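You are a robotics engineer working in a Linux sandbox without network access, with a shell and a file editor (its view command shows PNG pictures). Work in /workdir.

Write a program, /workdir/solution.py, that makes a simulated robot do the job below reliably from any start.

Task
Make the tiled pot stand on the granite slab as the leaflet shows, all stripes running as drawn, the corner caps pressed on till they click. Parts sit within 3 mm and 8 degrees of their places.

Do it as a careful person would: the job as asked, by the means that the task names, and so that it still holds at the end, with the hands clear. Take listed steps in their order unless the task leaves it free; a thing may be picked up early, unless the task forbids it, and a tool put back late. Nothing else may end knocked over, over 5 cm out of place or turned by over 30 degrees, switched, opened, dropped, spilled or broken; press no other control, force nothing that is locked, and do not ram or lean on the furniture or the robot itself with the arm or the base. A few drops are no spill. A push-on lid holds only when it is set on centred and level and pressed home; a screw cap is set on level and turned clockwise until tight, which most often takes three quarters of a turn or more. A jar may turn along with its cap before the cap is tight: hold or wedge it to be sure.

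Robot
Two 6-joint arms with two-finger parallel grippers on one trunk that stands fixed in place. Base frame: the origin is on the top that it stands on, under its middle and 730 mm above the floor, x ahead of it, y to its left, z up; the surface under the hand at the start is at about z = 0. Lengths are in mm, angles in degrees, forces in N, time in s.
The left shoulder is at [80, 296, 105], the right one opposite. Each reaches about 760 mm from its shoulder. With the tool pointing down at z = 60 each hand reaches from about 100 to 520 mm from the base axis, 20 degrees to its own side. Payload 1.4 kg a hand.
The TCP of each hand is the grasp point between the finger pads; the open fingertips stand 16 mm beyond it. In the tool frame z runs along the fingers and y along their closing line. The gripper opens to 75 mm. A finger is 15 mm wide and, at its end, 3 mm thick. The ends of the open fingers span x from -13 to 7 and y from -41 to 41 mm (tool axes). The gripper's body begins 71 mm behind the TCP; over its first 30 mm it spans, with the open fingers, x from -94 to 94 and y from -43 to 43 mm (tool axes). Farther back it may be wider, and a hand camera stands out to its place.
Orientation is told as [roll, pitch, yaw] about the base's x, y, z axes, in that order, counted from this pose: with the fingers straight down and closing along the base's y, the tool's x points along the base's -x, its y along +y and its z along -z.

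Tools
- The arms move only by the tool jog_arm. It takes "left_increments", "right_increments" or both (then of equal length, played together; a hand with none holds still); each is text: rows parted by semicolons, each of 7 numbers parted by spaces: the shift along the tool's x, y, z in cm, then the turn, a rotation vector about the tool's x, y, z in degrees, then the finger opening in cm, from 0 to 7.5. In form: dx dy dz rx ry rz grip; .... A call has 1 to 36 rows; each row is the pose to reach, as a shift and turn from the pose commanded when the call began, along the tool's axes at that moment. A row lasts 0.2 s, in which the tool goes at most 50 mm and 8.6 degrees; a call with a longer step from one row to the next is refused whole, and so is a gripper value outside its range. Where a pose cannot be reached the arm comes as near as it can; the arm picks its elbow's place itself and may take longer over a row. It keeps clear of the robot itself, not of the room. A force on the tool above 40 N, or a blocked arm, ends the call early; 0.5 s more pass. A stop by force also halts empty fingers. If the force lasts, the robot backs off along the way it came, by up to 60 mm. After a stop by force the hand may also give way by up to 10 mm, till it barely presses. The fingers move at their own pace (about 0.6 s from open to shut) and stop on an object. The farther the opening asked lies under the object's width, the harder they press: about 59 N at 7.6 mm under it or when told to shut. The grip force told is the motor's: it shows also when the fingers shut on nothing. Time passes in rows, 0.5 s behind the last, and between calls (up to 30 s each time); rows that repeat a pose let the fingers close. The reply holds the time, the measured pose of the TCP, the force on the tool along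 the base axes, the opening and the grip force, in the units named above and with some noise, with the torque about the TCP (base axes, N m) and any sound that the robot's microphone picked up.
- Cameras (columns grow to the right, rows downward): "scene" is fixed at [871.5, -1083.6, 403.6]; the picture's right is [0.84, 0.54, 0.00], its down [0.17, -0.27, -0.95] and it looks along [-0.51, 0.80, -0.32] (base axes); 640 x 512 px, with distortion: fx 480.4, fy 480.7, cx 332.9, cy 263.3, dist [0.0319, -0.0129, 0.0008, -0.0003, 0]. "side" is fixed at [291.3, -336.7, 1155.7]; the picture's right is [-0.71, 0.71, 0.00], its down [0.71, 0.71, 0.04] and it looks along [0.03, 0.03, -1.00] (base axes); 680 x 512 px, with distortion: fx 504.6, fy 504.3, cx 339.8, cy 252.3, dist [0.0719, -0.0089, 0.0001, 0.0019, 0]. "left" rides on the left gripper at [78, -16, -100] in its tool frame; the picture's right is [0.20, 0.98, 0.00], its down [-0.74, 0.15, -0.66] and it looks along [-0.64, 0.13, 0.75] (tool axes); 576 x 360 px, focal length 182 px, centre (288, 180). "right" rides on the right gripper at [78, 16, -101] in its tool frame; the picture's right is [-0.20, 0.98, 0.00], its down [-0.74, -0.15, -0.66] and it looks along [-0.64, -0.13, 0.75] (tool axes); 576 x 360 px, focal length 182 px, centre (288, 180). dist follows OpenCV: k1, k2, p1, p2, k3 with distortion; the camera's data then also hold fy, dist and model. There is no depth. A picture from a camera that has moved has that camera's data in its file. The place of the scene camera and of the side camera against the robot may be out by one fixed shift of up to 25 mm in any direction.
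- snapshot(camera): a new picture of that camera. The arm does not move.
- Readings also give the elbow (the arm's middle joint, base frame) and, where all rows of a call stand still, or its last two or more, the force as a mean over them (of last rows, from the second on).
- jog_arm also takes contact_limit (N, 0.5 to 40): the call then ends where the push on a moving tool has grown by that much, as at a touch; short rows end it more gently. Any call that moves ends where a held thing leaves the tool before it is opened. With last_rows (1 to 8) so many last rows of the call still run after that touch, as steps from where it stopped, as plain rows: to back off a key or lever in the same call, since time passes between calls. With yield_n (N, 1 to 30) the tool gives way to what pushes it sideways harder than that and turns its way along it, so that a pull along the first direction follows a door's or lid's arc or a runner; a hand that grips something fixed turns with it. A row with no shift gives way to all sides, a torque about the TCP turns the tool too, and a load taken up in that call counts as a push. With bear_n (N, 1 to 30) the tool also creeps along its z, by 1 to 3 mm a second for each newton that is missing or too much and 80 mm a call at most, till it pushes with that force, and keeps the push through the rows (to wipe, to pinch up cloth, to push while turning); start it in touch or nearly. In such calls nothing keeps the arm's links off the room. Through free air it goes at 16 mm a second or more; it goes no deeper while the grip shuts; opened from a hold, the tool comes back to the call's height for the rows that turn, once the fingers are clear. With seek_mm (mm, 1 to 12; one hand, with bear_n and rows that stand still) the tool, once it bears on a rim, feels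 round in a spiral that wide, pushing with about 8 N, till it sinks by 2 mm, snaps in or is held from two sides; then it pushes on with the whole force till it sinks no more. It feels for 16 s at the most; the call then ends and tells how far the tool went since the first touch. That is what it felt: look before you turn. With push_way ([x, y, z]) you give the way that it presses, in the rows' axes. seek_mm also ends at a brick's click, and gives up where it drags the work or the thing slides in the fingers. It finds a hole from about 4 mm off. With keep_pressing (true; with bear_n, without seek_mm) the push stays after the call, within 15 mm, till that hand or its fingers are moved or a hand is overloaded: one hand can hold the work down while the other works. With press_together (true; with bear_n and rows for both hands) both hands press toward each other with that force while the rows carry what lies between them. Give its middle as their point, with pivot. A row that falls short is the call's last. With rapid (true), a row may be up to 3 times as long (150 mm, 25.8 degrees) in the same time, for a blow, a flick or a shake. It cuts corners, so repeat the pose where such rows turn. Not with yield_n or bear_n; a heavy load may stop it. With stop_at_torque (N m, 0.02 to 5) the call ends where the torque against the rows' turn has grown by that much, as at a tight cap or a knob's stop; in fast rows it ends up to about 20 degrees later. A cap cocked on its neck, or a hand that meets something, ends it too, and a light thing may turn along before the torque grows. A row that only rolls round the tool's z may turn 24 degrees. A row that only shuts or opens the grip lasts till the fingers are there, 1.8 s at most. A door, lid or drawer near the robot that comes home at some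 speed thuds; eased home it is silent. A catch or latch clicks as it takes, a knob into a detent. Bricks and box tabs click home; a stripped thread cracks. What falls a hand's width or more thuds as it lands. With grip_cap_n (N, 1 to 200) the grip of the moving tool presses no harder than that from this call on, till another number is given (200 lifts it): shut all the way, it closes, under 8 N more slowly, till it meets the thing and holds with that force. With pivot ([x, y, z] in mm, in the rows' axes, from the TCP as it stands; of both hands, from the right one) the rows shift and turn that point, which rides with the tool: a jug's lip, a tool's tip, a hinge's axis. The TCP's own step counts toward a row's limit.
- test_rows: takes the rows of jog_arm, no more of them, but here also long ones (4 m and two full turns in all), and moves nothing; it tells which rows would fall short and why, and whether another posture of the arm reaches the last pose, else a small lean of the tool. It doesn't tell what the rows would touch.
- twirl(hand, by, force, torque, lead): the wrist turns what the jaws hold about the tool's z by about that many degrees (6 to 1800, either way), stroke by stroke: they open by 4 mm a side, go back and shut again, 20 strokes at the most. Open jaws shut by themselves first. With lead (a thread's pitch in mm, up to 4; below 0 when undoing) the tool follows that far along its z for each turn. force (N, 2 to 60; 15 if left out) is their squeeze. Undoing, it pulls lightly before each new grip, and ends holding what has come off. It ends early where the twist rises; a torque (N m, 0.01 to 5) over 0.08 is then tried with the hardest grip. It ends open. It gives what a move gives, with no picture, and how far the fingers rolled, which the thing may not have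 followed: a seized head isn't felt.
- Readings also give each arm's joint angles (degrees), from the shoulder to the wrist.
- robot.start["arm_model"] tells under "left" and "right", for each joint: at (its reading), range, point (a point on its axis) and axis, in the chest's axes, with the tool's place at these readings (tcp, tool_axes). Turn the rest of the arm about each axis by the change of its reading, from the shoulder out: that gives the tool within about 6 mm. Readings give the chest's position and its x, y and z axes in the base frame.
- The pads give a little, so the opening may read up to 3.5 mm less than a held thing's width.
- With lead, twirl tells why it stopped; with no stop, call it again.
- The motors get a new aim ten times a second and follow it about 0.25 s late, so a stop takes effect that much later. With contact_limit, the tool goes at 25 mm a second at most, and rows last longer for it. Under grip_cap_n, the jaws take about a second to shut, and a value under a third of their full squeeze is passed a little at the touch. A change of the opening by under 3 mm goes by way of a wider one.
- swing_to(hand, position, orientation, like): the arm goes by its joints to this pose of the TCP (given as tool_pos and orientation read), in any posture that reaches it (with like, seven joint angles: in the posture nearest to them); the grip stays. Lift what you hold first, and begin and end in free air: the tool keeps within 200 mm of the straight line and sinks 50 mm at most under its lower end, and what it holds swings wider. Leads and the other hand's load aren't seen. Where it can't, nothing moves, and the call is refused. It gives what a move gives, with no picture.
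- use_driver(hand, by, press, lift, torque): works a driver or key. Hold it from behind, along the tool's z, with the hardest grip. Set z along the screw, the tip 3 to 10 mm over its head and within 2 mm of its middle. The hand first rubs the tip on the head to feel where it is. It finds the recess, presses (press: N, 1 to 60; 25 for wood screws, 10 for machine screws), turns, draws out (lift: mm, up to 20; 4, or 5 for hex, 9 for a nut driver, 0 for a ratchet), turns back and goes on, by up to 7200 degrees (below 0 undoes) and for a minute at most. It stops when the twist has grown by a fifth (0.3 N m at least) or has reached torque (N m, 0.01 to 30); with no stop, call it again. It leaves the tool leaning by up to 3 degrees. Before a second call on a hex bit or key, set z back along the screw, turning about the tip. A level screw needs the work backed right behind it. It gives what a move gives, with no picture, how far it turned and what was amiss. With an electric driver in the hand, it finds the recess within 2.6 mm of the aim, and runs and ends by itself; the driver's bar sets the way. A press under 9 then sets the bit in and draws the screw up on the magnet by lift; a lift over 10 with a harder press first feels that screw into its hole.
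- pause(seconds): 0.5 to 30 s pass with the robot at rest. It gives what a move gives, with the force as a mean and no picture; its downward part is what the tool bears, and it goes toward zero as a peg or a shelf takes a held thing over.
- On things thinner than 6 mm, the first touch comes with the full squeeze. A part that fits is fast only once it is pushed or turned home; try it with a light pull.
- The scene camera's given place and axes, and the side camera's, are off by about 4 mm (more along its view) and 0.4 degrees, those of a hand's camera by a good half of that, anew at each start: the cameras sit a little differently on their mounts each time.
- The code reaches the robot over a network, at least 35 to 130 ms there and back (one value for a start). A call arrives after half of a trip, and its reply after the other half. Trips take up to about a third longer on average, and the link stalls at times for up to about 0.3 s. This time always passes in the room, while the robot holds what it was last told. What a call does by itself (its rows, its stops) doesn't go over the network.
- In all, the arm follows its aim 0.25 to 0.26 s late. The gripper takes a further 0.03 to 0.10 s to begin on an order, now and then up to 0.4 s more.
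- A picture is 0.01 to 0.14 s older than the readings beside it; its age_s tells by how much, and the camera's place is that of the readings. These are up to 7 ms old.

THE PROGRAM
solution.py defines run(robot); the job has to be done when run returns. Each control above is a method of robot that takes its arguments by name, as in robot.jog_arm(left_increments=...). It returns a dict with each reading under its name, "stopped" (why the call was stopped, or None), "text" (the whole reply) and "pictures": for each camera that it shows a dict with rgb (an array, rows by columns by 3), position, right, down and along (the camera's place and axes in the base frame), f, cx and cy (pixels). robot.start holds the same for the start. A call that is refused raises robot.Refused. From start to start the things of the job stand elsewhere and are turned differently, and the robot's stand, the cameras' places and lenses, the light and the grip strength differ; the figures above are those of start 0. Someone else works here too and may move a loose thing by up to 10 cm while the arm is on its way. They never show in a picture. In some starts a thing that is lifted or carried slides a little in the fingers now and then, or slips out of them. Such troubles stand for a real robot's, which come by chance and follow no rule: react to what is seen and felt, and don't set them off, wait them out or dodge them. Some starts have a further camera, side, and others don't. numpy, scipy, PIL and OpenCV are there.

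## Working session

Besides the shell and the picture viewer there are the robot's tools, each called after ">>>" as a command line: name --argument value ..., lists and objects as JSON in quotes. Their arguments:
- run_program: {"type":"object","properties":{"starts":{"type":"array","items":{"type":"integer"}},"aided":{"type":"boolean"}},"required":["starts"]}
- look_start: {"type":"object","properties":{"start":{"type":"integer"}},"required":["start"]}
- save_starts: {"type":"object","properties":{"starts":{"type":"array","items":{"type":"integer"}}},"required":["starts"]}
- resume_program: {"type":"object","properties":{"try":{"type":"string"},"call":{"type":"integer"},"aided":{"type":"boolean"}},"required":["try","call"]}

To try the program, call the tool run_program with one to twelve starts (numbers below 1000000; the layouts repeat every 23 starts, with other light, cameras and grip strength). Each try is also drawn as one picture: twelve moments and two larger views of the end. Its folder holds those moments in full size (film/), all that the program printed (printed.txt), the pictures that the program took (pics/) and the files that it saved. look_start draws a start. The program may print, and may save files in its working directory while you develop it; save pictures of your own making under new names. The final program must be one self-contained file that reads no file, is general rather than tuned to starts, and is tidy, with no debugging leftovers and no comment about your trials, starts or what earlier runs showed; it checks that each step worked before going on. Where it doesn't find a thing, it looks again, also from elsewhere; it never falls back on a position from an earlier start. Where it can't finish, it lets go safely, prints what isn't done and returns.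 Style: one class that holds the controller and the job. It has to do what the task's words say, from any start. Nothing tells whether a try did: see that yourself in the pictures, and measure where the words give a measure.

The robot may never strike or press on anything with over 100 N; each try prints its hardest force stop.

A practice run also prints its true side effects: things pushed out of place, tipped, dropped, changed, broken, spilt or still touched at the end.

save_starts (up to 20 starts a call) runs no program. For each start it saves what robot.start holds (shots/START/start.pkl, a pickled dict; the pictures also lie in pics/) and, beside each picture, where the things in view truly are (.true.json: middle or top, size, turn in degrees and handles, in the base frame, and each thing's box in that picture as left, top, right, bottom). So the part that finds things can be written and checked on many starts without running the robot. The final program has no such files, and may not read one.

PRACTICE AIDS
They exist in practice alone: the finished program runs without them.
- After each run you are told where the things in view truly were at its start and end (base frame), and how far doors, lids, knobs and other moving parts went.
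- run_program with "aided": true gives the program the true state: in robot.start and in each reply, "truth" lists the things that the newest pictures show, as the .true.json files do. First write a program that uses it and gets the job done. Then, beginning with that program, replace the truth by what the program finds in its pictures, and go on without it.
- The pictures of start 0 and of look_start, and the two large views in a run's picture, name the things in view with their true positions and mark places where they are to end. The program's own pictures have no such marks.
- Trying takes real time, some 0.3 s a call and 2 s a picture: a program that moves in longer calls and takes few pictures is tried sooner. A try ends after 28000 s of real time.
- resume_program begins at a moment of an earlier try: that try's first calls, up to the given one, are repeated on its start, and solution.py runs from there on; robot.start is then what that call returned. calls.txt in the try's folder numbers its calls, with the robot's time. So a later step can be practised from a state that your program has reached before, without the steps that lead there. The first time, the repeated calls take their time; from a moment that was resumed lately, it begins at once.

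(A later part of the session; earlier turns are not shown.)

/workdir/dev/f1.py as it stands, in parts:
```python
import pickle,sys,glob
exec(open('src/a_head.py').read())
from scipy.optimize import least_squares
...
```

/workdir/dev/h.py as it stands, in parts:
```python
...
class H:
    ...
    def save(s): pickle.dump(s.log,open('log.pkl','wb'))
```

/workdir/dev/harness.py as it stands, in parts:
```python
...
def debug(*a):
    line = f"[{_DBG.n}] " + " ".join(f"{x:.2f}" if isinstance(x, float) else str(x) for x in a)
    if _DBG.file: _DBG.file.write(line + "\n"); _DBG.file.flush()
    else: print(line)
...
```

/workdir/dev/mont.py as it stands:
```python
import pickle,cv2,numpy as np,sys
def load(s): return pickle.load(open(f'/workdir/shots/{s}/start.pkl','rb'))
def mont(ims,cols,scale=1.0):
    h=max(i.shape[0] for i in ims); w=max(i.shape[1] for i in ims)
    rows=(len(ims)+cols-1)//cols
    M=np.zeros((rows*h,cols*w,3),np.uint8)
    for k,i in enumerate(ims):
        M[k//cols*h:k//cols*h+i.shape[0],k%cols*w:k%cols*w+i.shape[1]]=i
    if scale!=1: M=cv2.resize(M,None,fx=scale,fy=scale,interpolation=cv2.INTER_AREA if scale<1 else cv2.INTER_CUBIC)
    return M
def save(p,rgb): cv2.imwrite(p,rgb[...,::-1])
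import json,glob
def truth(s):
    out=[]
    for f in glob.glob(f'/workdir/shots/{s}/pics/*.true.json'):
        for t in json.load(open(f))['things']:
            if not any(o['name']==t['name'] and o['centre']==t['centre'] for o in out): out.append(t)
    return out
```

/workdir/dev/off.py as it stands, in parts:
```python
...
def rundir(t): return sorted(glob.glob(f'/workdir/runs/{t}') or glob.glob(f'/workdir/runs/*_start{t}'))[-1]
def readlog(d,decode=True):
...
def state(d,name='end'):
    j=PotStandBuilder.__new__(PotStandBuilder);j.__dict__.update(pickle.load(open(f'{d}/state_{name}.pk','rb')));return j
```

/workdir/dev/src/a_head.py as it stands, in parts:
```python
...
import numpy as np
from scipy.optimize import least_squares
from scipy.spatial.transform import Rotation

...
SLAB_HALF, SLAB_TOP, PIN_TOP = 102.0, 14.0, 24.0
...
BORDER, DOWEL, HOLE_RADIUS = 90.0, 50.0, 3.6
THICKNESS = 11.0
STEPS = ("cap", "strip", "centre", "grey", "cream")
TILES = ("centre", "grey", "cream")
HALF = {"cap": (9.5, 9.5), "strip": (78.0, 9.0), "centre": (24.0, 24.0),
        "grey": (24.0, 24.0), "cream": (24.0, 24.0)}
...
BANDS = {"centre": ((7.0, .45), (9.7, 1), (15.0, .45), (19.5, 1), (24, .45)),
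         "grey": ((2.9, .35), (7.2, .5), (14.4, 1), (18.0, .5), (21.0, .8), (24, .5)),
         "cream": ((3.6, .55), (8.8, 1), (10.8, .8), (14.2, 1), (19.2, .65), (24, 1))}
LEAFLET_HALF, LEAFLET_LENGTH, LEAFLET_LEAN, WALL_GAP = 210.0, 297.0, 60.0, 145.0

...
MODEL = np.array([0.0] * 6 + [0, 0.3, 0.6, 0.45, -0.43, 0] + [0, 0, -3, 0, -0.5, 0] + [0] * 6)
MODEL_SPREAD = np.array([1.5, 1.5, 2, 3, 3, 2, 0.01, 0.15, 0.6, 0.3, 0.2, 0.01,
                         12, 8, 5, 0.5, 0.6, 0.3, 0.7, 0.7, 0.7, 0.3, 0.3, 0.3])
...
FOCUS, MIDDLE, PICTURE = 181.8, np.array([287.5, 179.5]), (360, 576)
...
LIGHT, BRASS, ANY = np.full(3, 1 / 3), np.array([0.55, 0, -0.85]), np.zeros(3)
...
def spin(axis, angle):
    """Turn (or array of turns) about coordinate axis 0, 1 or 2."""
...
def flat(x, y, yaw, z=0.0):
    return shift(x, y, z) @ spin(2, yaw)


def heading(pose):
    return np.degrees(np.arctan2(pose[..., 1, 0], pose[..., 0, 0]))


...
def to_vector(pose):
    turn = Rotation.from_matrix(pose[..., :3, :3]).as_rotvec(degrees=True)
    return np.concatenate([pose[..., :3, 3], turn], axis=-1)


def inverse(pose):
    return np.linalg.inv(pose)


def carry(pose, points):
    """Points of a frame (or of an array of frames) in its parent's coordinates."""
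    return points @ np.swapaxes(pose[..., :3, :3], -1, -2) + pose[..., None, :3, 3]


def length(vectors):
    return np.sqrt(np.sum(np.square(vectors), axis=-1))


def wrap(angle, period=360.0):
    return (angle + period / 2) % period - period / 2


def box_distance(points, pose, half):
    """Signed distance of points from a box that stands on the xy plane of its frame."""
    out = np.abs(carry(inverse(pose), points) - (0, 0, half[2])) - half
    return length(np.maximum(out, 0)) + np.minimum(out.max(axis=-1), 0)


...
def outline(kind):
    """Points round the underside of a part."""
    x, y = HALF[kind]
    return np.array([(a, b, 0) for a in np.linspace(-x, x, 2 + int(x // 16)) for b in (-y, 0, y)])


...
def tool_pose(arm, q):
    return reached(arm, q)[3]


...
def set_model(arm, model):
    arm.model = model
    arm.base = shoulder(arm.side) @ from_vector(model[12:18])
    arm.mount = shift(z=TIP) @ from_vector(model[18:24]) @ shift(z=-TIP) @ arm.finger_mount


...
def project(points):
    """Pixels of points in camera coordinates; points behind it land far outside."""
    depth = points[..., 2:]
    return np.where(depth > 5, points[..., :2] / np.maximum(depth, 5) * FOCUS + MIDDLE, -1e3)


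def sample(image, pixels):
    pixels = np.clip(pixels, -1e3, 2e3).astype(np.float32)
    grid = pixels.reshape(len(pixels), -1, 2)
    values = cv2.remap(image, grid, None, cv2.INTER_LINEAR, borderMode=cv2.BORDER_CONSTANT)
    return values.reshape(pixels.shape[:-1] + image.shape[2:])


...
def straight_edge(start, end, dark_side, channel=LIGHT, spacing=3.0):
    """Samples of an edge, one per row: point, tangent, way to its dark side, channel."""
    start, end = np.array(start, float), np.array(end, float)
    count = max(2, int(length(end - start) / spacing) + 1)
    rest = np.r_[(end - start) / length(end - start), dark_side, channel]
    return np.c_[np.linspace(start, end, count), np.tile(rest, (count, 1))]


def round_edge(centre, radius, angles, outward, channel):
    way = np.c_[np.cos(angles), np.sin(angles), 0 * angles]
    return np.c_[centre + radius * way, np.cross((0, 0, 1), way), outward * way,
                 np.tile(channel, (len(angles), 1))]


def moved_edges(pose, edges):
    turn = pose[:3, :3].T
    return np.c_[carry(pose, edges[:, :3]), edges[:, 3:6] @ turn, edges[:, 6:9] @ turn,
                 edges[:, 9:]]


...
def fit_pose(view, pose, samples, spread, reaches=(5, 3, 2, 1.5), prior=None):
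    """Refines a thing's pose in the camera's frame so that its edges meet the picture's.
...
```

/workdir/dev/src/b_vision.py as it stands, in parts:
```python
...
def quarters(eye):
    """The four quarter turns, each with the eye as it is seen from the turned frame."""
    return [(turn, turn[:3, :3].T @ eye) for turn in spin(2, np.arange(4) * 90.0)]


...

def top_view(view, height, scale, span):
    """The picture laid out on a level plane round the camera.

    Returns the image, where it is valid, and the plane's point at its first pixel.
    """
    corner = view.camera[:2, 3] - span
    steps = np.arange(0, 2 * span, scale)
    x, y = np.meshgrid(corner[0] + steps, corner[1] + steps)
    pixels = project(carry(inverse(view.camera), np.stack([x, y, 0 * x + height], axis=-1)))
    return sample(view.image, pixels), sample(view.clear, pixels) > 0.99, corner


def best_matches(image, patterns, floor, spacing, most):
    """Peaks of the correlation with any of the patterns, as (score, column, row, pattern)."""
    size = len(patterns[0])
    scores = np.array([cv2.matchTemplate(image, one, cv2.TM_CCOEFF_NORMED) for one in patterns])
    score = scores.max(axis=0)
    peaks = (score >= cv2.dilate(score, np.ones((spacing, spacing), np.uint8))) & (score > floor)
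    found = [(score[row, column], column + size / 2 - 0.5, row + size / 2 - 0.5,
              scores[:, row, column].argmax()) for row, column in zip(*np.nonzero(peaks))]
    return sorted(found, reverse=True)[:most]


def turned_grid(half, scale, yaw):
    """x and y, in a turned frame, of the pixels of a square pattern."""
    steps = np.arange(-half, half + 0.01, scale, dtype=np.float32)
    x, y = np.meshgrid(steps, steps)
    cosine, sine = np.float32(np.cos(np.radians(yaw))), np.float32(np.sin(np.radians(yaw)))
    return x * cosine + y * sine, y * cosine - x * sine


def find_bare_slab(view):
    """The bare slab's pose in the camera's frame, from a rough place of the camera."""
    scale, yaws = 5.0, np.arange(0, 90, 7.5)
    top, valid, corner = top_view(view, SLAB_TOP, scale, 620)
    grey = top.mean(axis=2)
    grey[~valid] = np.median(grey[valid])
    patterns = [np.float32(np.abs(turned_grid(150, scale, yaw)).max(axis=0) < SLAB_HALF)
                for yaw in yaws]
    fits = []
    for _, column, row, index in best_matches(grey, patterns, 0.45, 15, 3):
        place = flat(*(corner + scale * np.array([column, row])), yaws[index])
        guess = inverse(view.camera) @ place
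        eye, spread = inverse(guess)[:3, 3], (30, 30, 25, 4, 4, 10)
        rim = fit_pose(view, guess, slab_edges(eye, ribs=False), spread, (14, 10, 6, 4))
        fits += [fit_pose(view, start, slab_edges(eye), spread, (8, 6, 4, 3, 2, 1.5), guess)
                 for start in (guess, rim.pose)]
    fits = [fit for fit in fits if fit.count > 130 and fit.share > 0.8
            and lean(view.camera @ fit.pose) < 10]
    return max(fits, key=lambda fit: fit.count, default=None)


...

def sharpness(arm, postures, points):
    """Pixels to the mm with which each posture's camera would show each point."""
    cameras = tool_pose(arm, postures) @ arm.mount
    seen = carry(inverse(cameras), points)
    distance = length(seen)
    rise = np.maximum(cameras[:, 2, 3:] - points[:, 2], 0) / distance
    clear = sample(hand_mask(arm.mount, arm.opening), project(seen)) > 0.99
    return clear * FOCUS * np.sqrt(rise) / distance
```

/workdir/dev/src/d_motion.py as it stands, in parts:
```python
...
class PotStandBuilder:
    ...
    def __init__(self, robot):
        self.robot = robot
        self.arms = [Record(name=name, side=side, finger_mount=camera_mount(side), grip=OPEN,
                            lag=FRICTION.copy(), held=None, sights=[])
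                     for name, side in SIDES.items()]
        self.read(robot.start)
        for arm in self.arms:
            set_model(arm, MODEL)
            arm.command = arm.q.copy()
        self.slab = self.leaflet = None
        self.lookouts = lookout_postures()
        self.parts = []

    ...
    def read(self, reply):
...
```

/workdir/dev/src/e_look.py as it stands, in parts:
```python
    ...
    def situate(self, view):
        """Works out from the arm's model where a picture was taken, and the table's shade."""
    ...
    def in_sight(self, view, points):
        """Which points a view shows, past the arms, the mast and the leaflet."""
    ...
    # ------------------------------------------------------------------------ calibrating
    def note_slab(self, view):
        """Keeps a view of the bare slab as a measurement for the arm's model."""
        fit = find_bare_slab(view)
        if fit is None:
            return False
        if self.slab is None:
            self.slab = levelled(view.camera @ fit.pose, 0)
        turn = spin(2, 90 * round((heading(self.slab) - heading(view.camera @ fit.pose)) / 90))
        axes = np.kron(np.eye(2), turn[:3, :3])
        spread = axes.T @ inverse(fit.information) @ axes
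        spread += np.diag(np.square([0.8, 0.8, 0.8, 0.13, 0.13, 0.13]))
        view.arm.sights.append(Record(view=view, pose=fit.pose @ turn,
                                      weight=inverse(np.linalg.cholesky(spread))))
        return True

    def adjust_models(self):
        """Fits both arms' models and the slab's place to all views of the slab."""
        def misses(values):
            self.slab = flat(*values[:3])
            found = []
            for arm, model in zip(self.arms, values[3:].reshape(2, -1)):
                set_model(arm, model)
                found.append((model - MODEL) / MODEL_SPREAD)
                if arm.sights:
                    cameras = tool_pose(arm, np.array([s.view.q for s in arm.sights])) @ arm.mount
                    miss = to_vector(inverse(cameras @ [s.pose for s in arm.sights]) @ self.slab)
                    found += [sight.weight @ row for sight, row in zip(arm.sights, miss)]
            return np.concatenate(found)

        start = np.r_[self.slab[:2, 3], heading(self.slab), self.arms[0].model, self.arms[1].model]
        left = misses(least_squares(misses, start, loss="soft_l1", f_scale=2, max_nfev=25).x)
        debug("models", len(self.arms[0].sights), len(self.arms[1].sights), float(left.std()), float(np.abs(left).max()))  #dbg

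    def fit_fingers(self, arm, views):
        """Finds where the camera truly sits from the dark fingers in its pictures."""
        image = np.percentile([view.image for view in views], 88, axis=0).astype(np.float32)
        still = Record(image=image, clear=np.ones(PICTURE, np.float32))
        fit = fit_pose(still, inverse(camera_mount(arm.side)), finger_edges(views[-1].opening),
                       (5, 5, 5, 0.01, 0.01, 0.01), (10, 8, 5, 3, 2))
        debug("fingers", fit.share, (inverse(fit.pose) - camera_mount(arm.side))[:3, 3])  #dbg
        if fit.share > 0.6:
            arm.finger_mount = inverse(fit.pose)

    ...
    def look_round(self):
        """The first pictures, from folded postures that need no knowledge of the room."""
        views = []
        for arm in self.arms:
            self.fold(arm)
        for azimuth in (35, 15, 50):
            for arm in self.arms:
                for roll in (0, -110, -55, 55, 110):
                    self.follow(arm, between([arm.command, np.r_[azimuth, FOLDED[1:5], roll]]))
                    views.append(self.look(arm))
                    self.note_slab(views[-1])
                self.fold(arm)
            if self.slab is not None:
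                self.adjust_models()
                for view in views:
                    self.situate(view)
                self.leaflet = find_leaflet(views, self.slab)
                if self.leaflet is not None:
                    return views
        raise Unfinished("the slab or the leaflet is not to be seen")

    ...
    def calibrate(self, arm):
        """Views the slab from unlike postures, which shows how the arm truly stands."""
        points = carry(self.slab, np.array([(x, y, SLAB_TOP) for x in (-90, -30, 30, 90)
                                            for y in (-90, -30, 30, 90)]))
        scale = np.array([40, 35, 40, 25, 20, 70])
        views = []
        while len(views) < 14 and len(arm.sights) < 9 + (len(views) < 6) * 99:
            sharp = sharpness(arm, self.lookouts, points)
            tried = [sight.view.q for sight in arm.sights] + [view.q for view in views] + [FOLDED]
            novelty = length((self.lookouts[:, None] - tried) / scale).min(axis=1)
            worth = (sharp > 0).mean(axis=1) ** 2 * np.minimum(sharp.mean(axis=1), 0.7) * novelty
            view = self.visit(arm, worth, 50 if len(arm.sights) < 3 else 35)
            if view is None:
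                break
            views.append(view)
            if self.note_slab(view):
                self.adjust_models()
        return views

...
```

```bash
cd /workdir/dev && python3 - <<'E'
s=open('src/e_look.py').read()
old=s[s.index("    def note_slab"):s.index("    def fit_fingers")]
new='''    def note_slab(self, view):
        """Takes a view of the bare slab as a measurement for the arm's model."""
        fit = find_bare_slab(view)
        if fit is None:
            return
        seen = view.camera @ fit.pose
        place = np.r_[seen[:2, 3], heading(seen)]
        self.slab_places = self.slab_places or [place]
        quarter = 90 * round((self.slab_places[-1][2] - place[2]) / 90)
        axes = np.kron(np.eye(2), spin(2, quarter)[:3, :3])
        spread = axes.T @ inverse(fit.information) @ axes
        spread += np.diag(np.square([0.8, 0.8, 0.8, 0.13, 0.13, 0.13]))
        sight = Record(q=view.q, pose=fit.pose @ spin(2, quarter), place=len(self.slab_places) - 1,
                       weight=inverse(np.linalg.cholesky(spread)))
        view.arm.sights.append(sight)
        misfit, places, models = self.misfit, self.slab_places, [arm.model for arm in self.arms]
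        self.adjust_models()
        if self.misfit > misfit + 22:                  # the slab has been moved
            debug("slab moved", self.misfit - misfit)  #dbg
            self.slab_places = places + [place + (0, 0, quarter)]
            sight.place += 1
            for arm, model in zip(self.arms, models):
                set_model(arm, model)
            self.adjust_models()

    def adjust_models(self):
        """Fits both arms' models and the slab's places to all views of the slab."""
        def misses(arm, model, places):
            set_model(arm, model)
            found = [(model - MODEL) / MODEL_SPREAD]
            if arm.sights:
                q, poses, weights, index = (np.array([getattr(sight, key) for sight in arm.sights])
                                            for key in ("q", "pose", "weight", "place"))
                slabs = np.array([flat(*place) for place in places.reshape(-1, 3)])[index]
                miss = to_vector(inverse(tool_pose(arm, q) @ arm.mount @ poses) @ slabs)
                found += list(np.einsum("nij,nj->ni", weights, miss))
            return np.concatenate(found)

        def all_misses(values):
            *models, places = np.split(values, (len(MODEL), 2 * len(MODEL)))
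            return np.concatenate([misses(arm, model, places)
                                   for arm, model in zip(self.arms, models)])

        values = np.concatenate([arm.model for arm in self.arms] + self.slab_places)
        for _ in range(2):
            miss = all_misses(values)
            slope = np.transpose([(all_misses(values + step) - miss) / 0.01
                                  for step in 0.01 * np.eye(len(values))])
            change = np.zeros(len(values))
            for _ in range(6):
                weighted = slope.T / np.sqrt(1 + ((miss + slope @ change) / 2) ** 2)
                change = -np.linalg.solve(weighted @ slope + 1e-6 * np.eye(len(values)),
                                          weighted @ miss)
            values = values + change
        self.misfit = np.sum(8 * (np.sqrt(1 + (all_misses(values) / 2) ** 2) - 1))
        self.slab_places = list(values[2 * len(MODEL):].reshape(-1, 3))
        self.slab = flat(*self.slab_places[-1])
        debug("models", len(self.arms[0].sights), len(self.arms[1].sights), float(self.misfit))  #dbg

'''
s=s.replace(old,new)
s=s.replace('''            if self.slab is not None:
                self.adjust_models()
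''','''            if self.slab is not None:
''').replace('''            if self.note_slab(view):
                self.adjust_models()
''','''            self.note_slab(view)
''').replace("sight.view.q for","sight.q for")
open('src/e_look.py','w').write(s)
s=open('src/d_motion.py').read()
s=s.replace("        self.lookouts =","        self.slab_places, self.misfit = [], 0.0\n        self.lookouts =")
open('src/d_motion.py','w').write(s)
s=open('src/a_head.py').read().replace("from scipy.optimize import least_squares\n","");open('src/a_head.py','w').write(s)
s=open('src/b_vision.py').read()
s=s.replace('''def top_view(''','''def part_edges(kind, eye):
    """A part's outline and stripes as they show to an eye in its frame."""
    if kind == "cap":
        radius, toward = HALF[kind][0], np.arctan2(eye[1], eye[0])
        half = np.linspace(-1.35, 1.35, 14)
        sides = [straight_edge(radius * way + (0, 0, 2), radius * way + (0, 0, THICKNESS - 2),
                               way, BRASS, 2)
                 for way in np.outer((1, -1), (-np.sin(toward), np.cos(toward), 0))]
        return np.vstack([round_edge((0, 0, THICKNESS), radius, toward + np.pi + half, 1, BRASS),
                          round_edge((0, 0, THICKNESS), radius, toward + half, 1, ANY),
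                          round_edge((0, 0, 0), radius, toward + half, 1, BRASS), *sides])
    edges, bands = [], BANDS.get(kind, ())
    for index, (turn, (_, ahead, _)) in enumerate(quarters(eye)):
        along, out = HALF[kind][::-1] if index % 2 else HALF[kind]
        lines = [straight_edge((2 - along, out, z), (along - 2, out, z), (0, 1, 0), ANY,
                               1.5 if along < 10 else 3)
                 for z in ((THICKNESS, 0) if ahead > out else (THICKNESS,))]
        for (limit, inner), (_, outer) in zip(bands, bands[1:]):
            if abs(inner - outer) > 0.25 and (kind == "centre" or index % 2 == 0):
                half = (limit if kind == "centre" else along) - 2
                lines.append(straight_edge((-half, limit, THICKNESS), (half, limit, THICKNESS),
                                           (0, np.sign(inner - outer), 0), LIGHT, 4))
        if kind == "strip" and index % 2 == 0:
            lines.append(round_edge((DOWEL, 0, THICKNESS), HOLE_RADIUS, np.arange(12) * np.pi / 6,
                                    -1, ANY))
        edges.append(moved_edges(turn, np.vstack(lines)))
    return np.vstack(edges)


def top_view(''')
old=s[s.index("def best_matches"):s.index("def turned_grid")]
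new='''def best_matches(image, patterns, floor, spacing, most):
    """Peaks of the correlation with any (pattern, mask), as (score, column, row, index)."""
    size = len(patterns[0][0])
    scores = np.nan_to_num([cv2.matchTemplate(image, pattern, cv2.TM_CCOEFF_NORMED, mask=mask)
                            for pattern, mask in patterns], posinf=0, neginf=0)
    score = scores.max(axis=0)
    peaks = (score >= cv2.dilate(score, np.ones((spacing, spacing), np.uint8))) & (score > floor)
    found = [(score[row, column], column + size / 2 - 0.5, row + size / 2 - 0.5,
              scores[:, row, column].argmax()) for row, column in zip(*np.nonzero(peaks))]
    return sorted(found, reverse=True)[:most]


'''
s=s.replace(old,new)
s=s.replace('''    patterns = [np.float32(np.abs(turned_grid(150, scale, yaw)).max(axis=0) < SLAB_HALF)
''','''    patterns = [(np.float32(np.abs(turned_grid(150, scale, yaw)).max(axis=0) < SLAB_HALF), None)
''')
s=s.replace('''def sharpness(''','''@lru_cache(None)
def appearance(kind, yaw, scale, blur):
    """A part on the table as seen from above, with each pixel's distance outside it."""
    half = np.ceil((1.2 * max(HALF[kind]) + 7) / scale) * scale
    x, y = np.abs(turned_grid(half, scale / 2, yaw))
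    out = (np.hypot(x, y) - HALF[kind][0] if kind == "cap"
           else np.maximum(x - HALF[kind][0], y - HALF[kind][1]))
    image = np.float32(out < 0)
    if kind in BANDS:
        limits, shades = np.transpose(BANDS[kind] + ((np.inf, TABLE_SHADE),))
        across = np.where((out > 0) | (kind == "centre"), np.maximum(x, y), y)
        image = np.float32(shades[np.searchsorted(limits, across)])
    return cv2.GaussianBlur(image, (0, 0), 2 * blur / scale)[::2, ::2].copy(), out[::2, ::2]


def warmth(view, colours):
    """How far colours lean from the table's grey toward wood and brass."""
    red, _, blue = np.moveaxis(colours / view.tint / view.table, -1, 0)
    return np.float32((red - blue) / (red + blue + 0.3))


def resemblance(view, kind, pose):
    """How well the picture shows a part of this kind at a pose in the camera's frame, 0 to 1."""
    blur = round(max(1, 1.1 * length(pose[:3, 3]) / FOCUS))
    pattern, out = appearance(kind, 0, 1.5, blur)
    steps = 1.5 * (np.arange(len(out)) - len(out) // 2)
    x, y = np.meshgrid(steps, steps)
    pixels = project(carry(pose, np.stack([x, y, 0 * x + THICKNESS], axis=-1)))
    colours, clear = sample(view.image, pixels), sample(view.clear, pixels) > 0.99
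    inside = clear & (out < -2)
    if inside.sum() < 0.6 * np.sum(out < -2):
        return 0.0
    warm, shade = warmth(view, colours), colours.mean(axis=2) / view.table
    low, high, dark, bright = COLOURS[kind]
    if kind in BANDS:
        score = np.corrcoef(shade[inside] + 1e-9 * x[inside], pattern[inside])[0, 1]
    else:
        ring = clear & (out > 3) & (out < 9)
        if ring.sum() < 10:
            return 0.0
        limit = np.median(warm[inside]) / 2
        score = np.mean(warm[inside] > limit) * min(1, np.mean(warm[ring] < limit) / 0.6)
    view.colour = (float(np.median(warm[inside])), float(shade[inside].mean()))  #dbg
    return score * (low < np.median(warm[inside]) < high and dark < shade[inside].mean() < bright)


def fit_part(view, kind, guess, spread, reaches=(5, 3, 2, 1.5)):
    """Refines a part's world pose; the result has its pose, share of edges and resemblance."""
    pose = inverse(view.camera) @ guess
    fit = fit_pose(view, pose, part_edges(kind, inverse(pose)[:3, 3]), spread, reaches)
    return Record(kind=kind, pose=view.camera @ fit.pose, share=fit.share,
                  likeness=resemblance(view, kind, fit.pose),
                  sharpness=FOCUS / length(fit.pose[:3, 3]))


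def find_parts(view, height=0.0, span=400):
    """All parts that a picture shows lying flat at the given height."""
    found = []
    for kinds, scale, step in ((TILES, 2.5, 10), (("cap",), 2.5, 180), (("strip",), 3.5, 4)):
        top, valid, corner = top_view(view, height + THICKNESS, scale, span)
        image = (np.minimum(top.mean(axis=2) / view.table, 4) if kinds is TILES
                 else np.minimum(warmth(view, top), 0.6 if "cap" in kinds else 0.25))
        image[~valid] = kinds is TILES
        image += 0.02 * np.random.default_rng(0).standard_normal(image.shape, np.float32)
        choices = [(kind, yaw) for kind in kinds
                   for yaw in range(0, 90 if kind == "centre" else 180, step)]
        patterns = [(pattern, np.float32(out < 12) if kind == "strip" else None)
                    for kind, yaw in choices for pattern, out in [appearance(kind, yaw, scale, 2)]]
        for _, column, row, index in best_matches(image, patterns, 0.55, int(25 / scale), 30):
            kind, yaw = choices[index]
            guess = flat(*(corner + scale * np.array([column, row])), yaw, height)
            if kind in ("grey", "cream"):
                trials = [(kind, guess @ spin(2, turn)) for kind in TILES[1:] for turn in (0, 90)]
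                kind, guess = max(trials, key=lambda trial: resemblance(
                    view, trial[0], inverse(view.camera) @ trial[1]))
            part = fit_part(view, kind, guess, (5, 5, 1.5, 0.3, 0.3, 6), (3, 2, 1.5))
            part.colour = getattr(view, "colour", None)  #dbg
            if part.likeness > 0.7 and part.share > 0.5:
                found.append(part)
    return found


def sharpness(''')
open('src/b_vision.py','w').write(s)
s=open('src/a_head.py').read()
s=s.replace("LEAFLET_HALF, LEAFLET_LENGTH,",'''TABLE_SHADE = 0.3
# Each kind's range of warmth and of brightness against the table.
COLOURS = {"cap": (-1, 1, 0, 10), "strip": (-1, 1, 0, 10), "centre": (-1, 1, 0, 10),
           "grey": (-1, 1, 0, 10), "cream": (-1, 1, 0, 10)}
LEAFLET_HALF, LEAFLET_LENGTH,''')
open('src/a_head.py','w').write(s)
E
cat >> off.py <<'E'
import re
KN={'brass corner cap':'cap','walnut edge strip':'strip','brown centre tile':'centre','grey striped tile':'grey','cream striped tile':'cream','granite slab':'slab'}
def world_truth(s,j):
    T=truth(s%23);S=[t for t in T if 'slab' in t['name']][0];A=flat(*S['centre'][:2],S['yaw'])
    A=A@spin(2,90*round((heading(j.slab)-heading(A))/90));M=j.slab@inverse(A)
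    return [(KN[t['name']],M@flat(*t['centre'][:2],t['yaw'])) for t in T if t['name'] in KN and 'slab' not in t['name']]
def thaw(j,v):
    v.image=v.image.astype(np.float32);j.situate(v);return v
E
cat > t9.py <<'E'
from off import *
R=[];t0=time.time();nv=0
for s in (0,11,13):
    j=state(rundir(f'007_start{s}'));T=world_truth(s,j)
    for v in j.views:
        thaw(j,v);P=find_parts(v);nv+=1;hit=set()
        for p in P:
            if not j.in_sight(v,p.pose[None,:3,3]+(0,0,11))[0] or box_distance(p.pose[None,:3,3],j.slab,np.full(3,102.))[0]<=0: continue
            d=[length(p.pose[:2,3]-t[:2,3]) for k,t in T];i=np.argmin(d);k,t=T[i]
            ok=d[i]<12 and k==p.kind and (k=='cap' or abs(wrap(heading(t)-heading(p.pose),90 if k=='centre' else 180))<8)
            if ok: hit.add(i)
            R.append((s,v.call,p.kind,int(ok),d[i],p.likeness,p.share,p.sharpness,*p.colour,*p.pose[:2,3],k))
        for i,(k,t) in enumerate(T):
            pts=carry(t,outline(k)+(0,0,11))
            if i not in hit and j.in_sight(v,pts).all(): R.append((s,v.call,k,-1,0,0,0,sharpness(v.arm,v.q[None],pts).mean(),0,0,*t[:2,3],k))
        v.image=None
pickle.dump(R,open('det.pkl','wb'));print((time.time()-t0)/nv)
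for k in STEPS:
    A=np.array([r[3:10] for r in R if r[2]==k])
    print(k,'good',(A[:,0]==1).sum(),'bad',(A[:,0]==0).sum(),'missed sharp',np.sort(A[A[:,0]==-1,4])[::-1][:12])
    print('  good 2/50/98',*np.percentile(A[A[:,0]==1,1:],[2,50,98],axis=0))
    if (A[:,0]==0).any(): print('  bad',*np.percentile(A[A[:,0]==0,1:],[2,50,98],axis=0))
E
python3 t9.py; python3 - <<'E'
import sys;sys.path.insert(0,'/workdir/dev')
from off import *
L=readlog(rundir('007_start11'),False)
for i in (40,41): print(L[i][0],L[i][2]['clock'] if 'clock' in L[i][2] else '',L[i][2].get('right_joint angles'),[ (k,v) for k,v in L[i][2].items() if k not in L[1][2]],L[i][2].get('right_ft_force'),L[i][2].get('right_tool_pos'))
E
```

```text
1.093564904871441
cap good 43 bad 74 missed sharp [0.72 0.72 0.7  0.69 0.53 0.52 0.49 0.42 0.4  0.33 0.32 0.3 ]
  good 2/50/98 [0.3  0.83 0.6  0.36 0.24 1.08] [3.9  1.   0.74 0.49 0.52 1.43] [8.13 1.   0.98 0.8  0.59 3.2 ]
  bad [32.25  0.73  0.52  0.36  0.08  0.4 ] [70.44  1.    0.68  0.49  0.33  1.4 ] [247.11   1.     0.98   0.69   0.59   2.34]
strip good 29 bad 31 missed sharp [0.41 0.38 0.35 0.34 0.32 0.3  0.3  0.29 0.29 0.28 0.27 0.27]
  good 2/50/98 [0.32 0.95 0.54 0.41 0.08 0.96] [3.26 1.   0.82 0.59 0.17 1.09] [11.22  1.    1.    0.85  0.23  1.44]
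  bad [13.6   0.72  0.5   0.43  0.09  0.4 ] [36.69  0.93  0.61  0.58  0.18  1.02] [139.89   1.     0.94   0.95   0.24   2.  ]
centre good 23 bad 0 missed sharp [0.29 0.27 0.24 0.21 0.2  0.16 0.14 0.14 0.13 0.13 0.11 0.1 ]
  good 2/50/98 [0.82 0.81 0.8  0.47 0.09 1.97] [3.   0.89 0.92 0.61 0.17 2.18] [6.12 0.93 1.   0.84 0.22 2.49]
grey good 78 bad 2 missed sharp [0.51 0.31 0.31 0.29 0.29 0.28 0.27 0.27 0.27 0.27 0.26 0.26]
  good 2/50/98 [ 0.5   0.78  0.58  0.37 -0.02  1.78] [2.91 0.95 0.86 0.54 0.03 2.2 ] [7.6  0.99 1.   0.8  0.05 2.69]
  bad [12.21  0.73  0.6   0.41 -0.03  2.1 ] [12.5   0.75  0.61  0.42 -0.02  2.25] [12.79  0.77  0.62  0.42 -0.01  2.4 ]
cream good 86 bad 3 missed sharp [0.67 0.36 0.33 0.29 0.27 0.27 0.26 0.25 0.24 0.23 0.23 0.23]
  good 2/50/98 [ 0.59  0.78  0.77  0.34 -0.01  2.19] [3.76 0.91 0.94 0.5  0.07 2.73] [8.27 0.98 1.   0.68 0.09 3.3 ]
  bad [12.75  0.77  0.6   0.36 -0.    2.59] [21.4   0.77  0.73  0.4   0.02  2.89] [22.57  0.91  0.92  0.41  0.04  2.9 ]
snapshot  None [('taken', '')] None None
jog_arm 95.1 [47.0, 52.0, 0.0, 24.8, 67.7, 88.8, 97.2] [("right joints allow a turn about the tool's z of", [20.0, 0.0])] [1.1, 0.6, -0.3] [432.3, 168.3, 190.1]
```

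```bash
cd /workdir/dev && cat > t10.py <<'E'
from off import *
R=pickle.load(open('det.pkl','rb'));J={s:state(rundir(f'007_start{s}')) for s in (0,11,13)}
def crop(r,half=45):
    j=J[r[0]];v=thaw(j,[v for v in j.views if v.call==r[1]][0]);st=np.linspace(-half,half,100);x,y=np.meshgrid(st+r[10],st+r[11])
    im=np.uint8(sample(v.image,project(carry(inverse(v.camera),np.stack([x,y,0*x+11],-1)))).clip(0,255));v.image=np.uint8(v.image)
    cv2.putText(im,'%s %.2f'%(r[2][:3],r[5]),(1,10),0,.35,(0,255,0));cv2.putText(im,'%.2f %.2f %.1f'%(r[6],r[8],r[9]),(1,96),0,.35,(0,255,0));return im
ims=[]
for k in ('cap','strip','cream'):
    B=[r for r in R if r[2]==k and r[3]==0];seen=[]
    for r in B:
        if not any(o[0]==r[0] and np.hypot(o[10]-r[10],o[11]-r[11])<(15 if k=='cap' else 30) for o in seen): seen.append(r);ims.append(crop(r,45 if k!='strip' else 90))
ims=ims[:48]
for k in ('cap','grey','cream'):
    ims+=[crop(r) for r in sorted([r for r in R if r[2]==k and r[3]==-1],key=lambda r:-r[7])[:6 if k=='cap' else 2]]
save('a.png',mont(ims,11))
E
python3 t10.py
```

```text
(no output)
```

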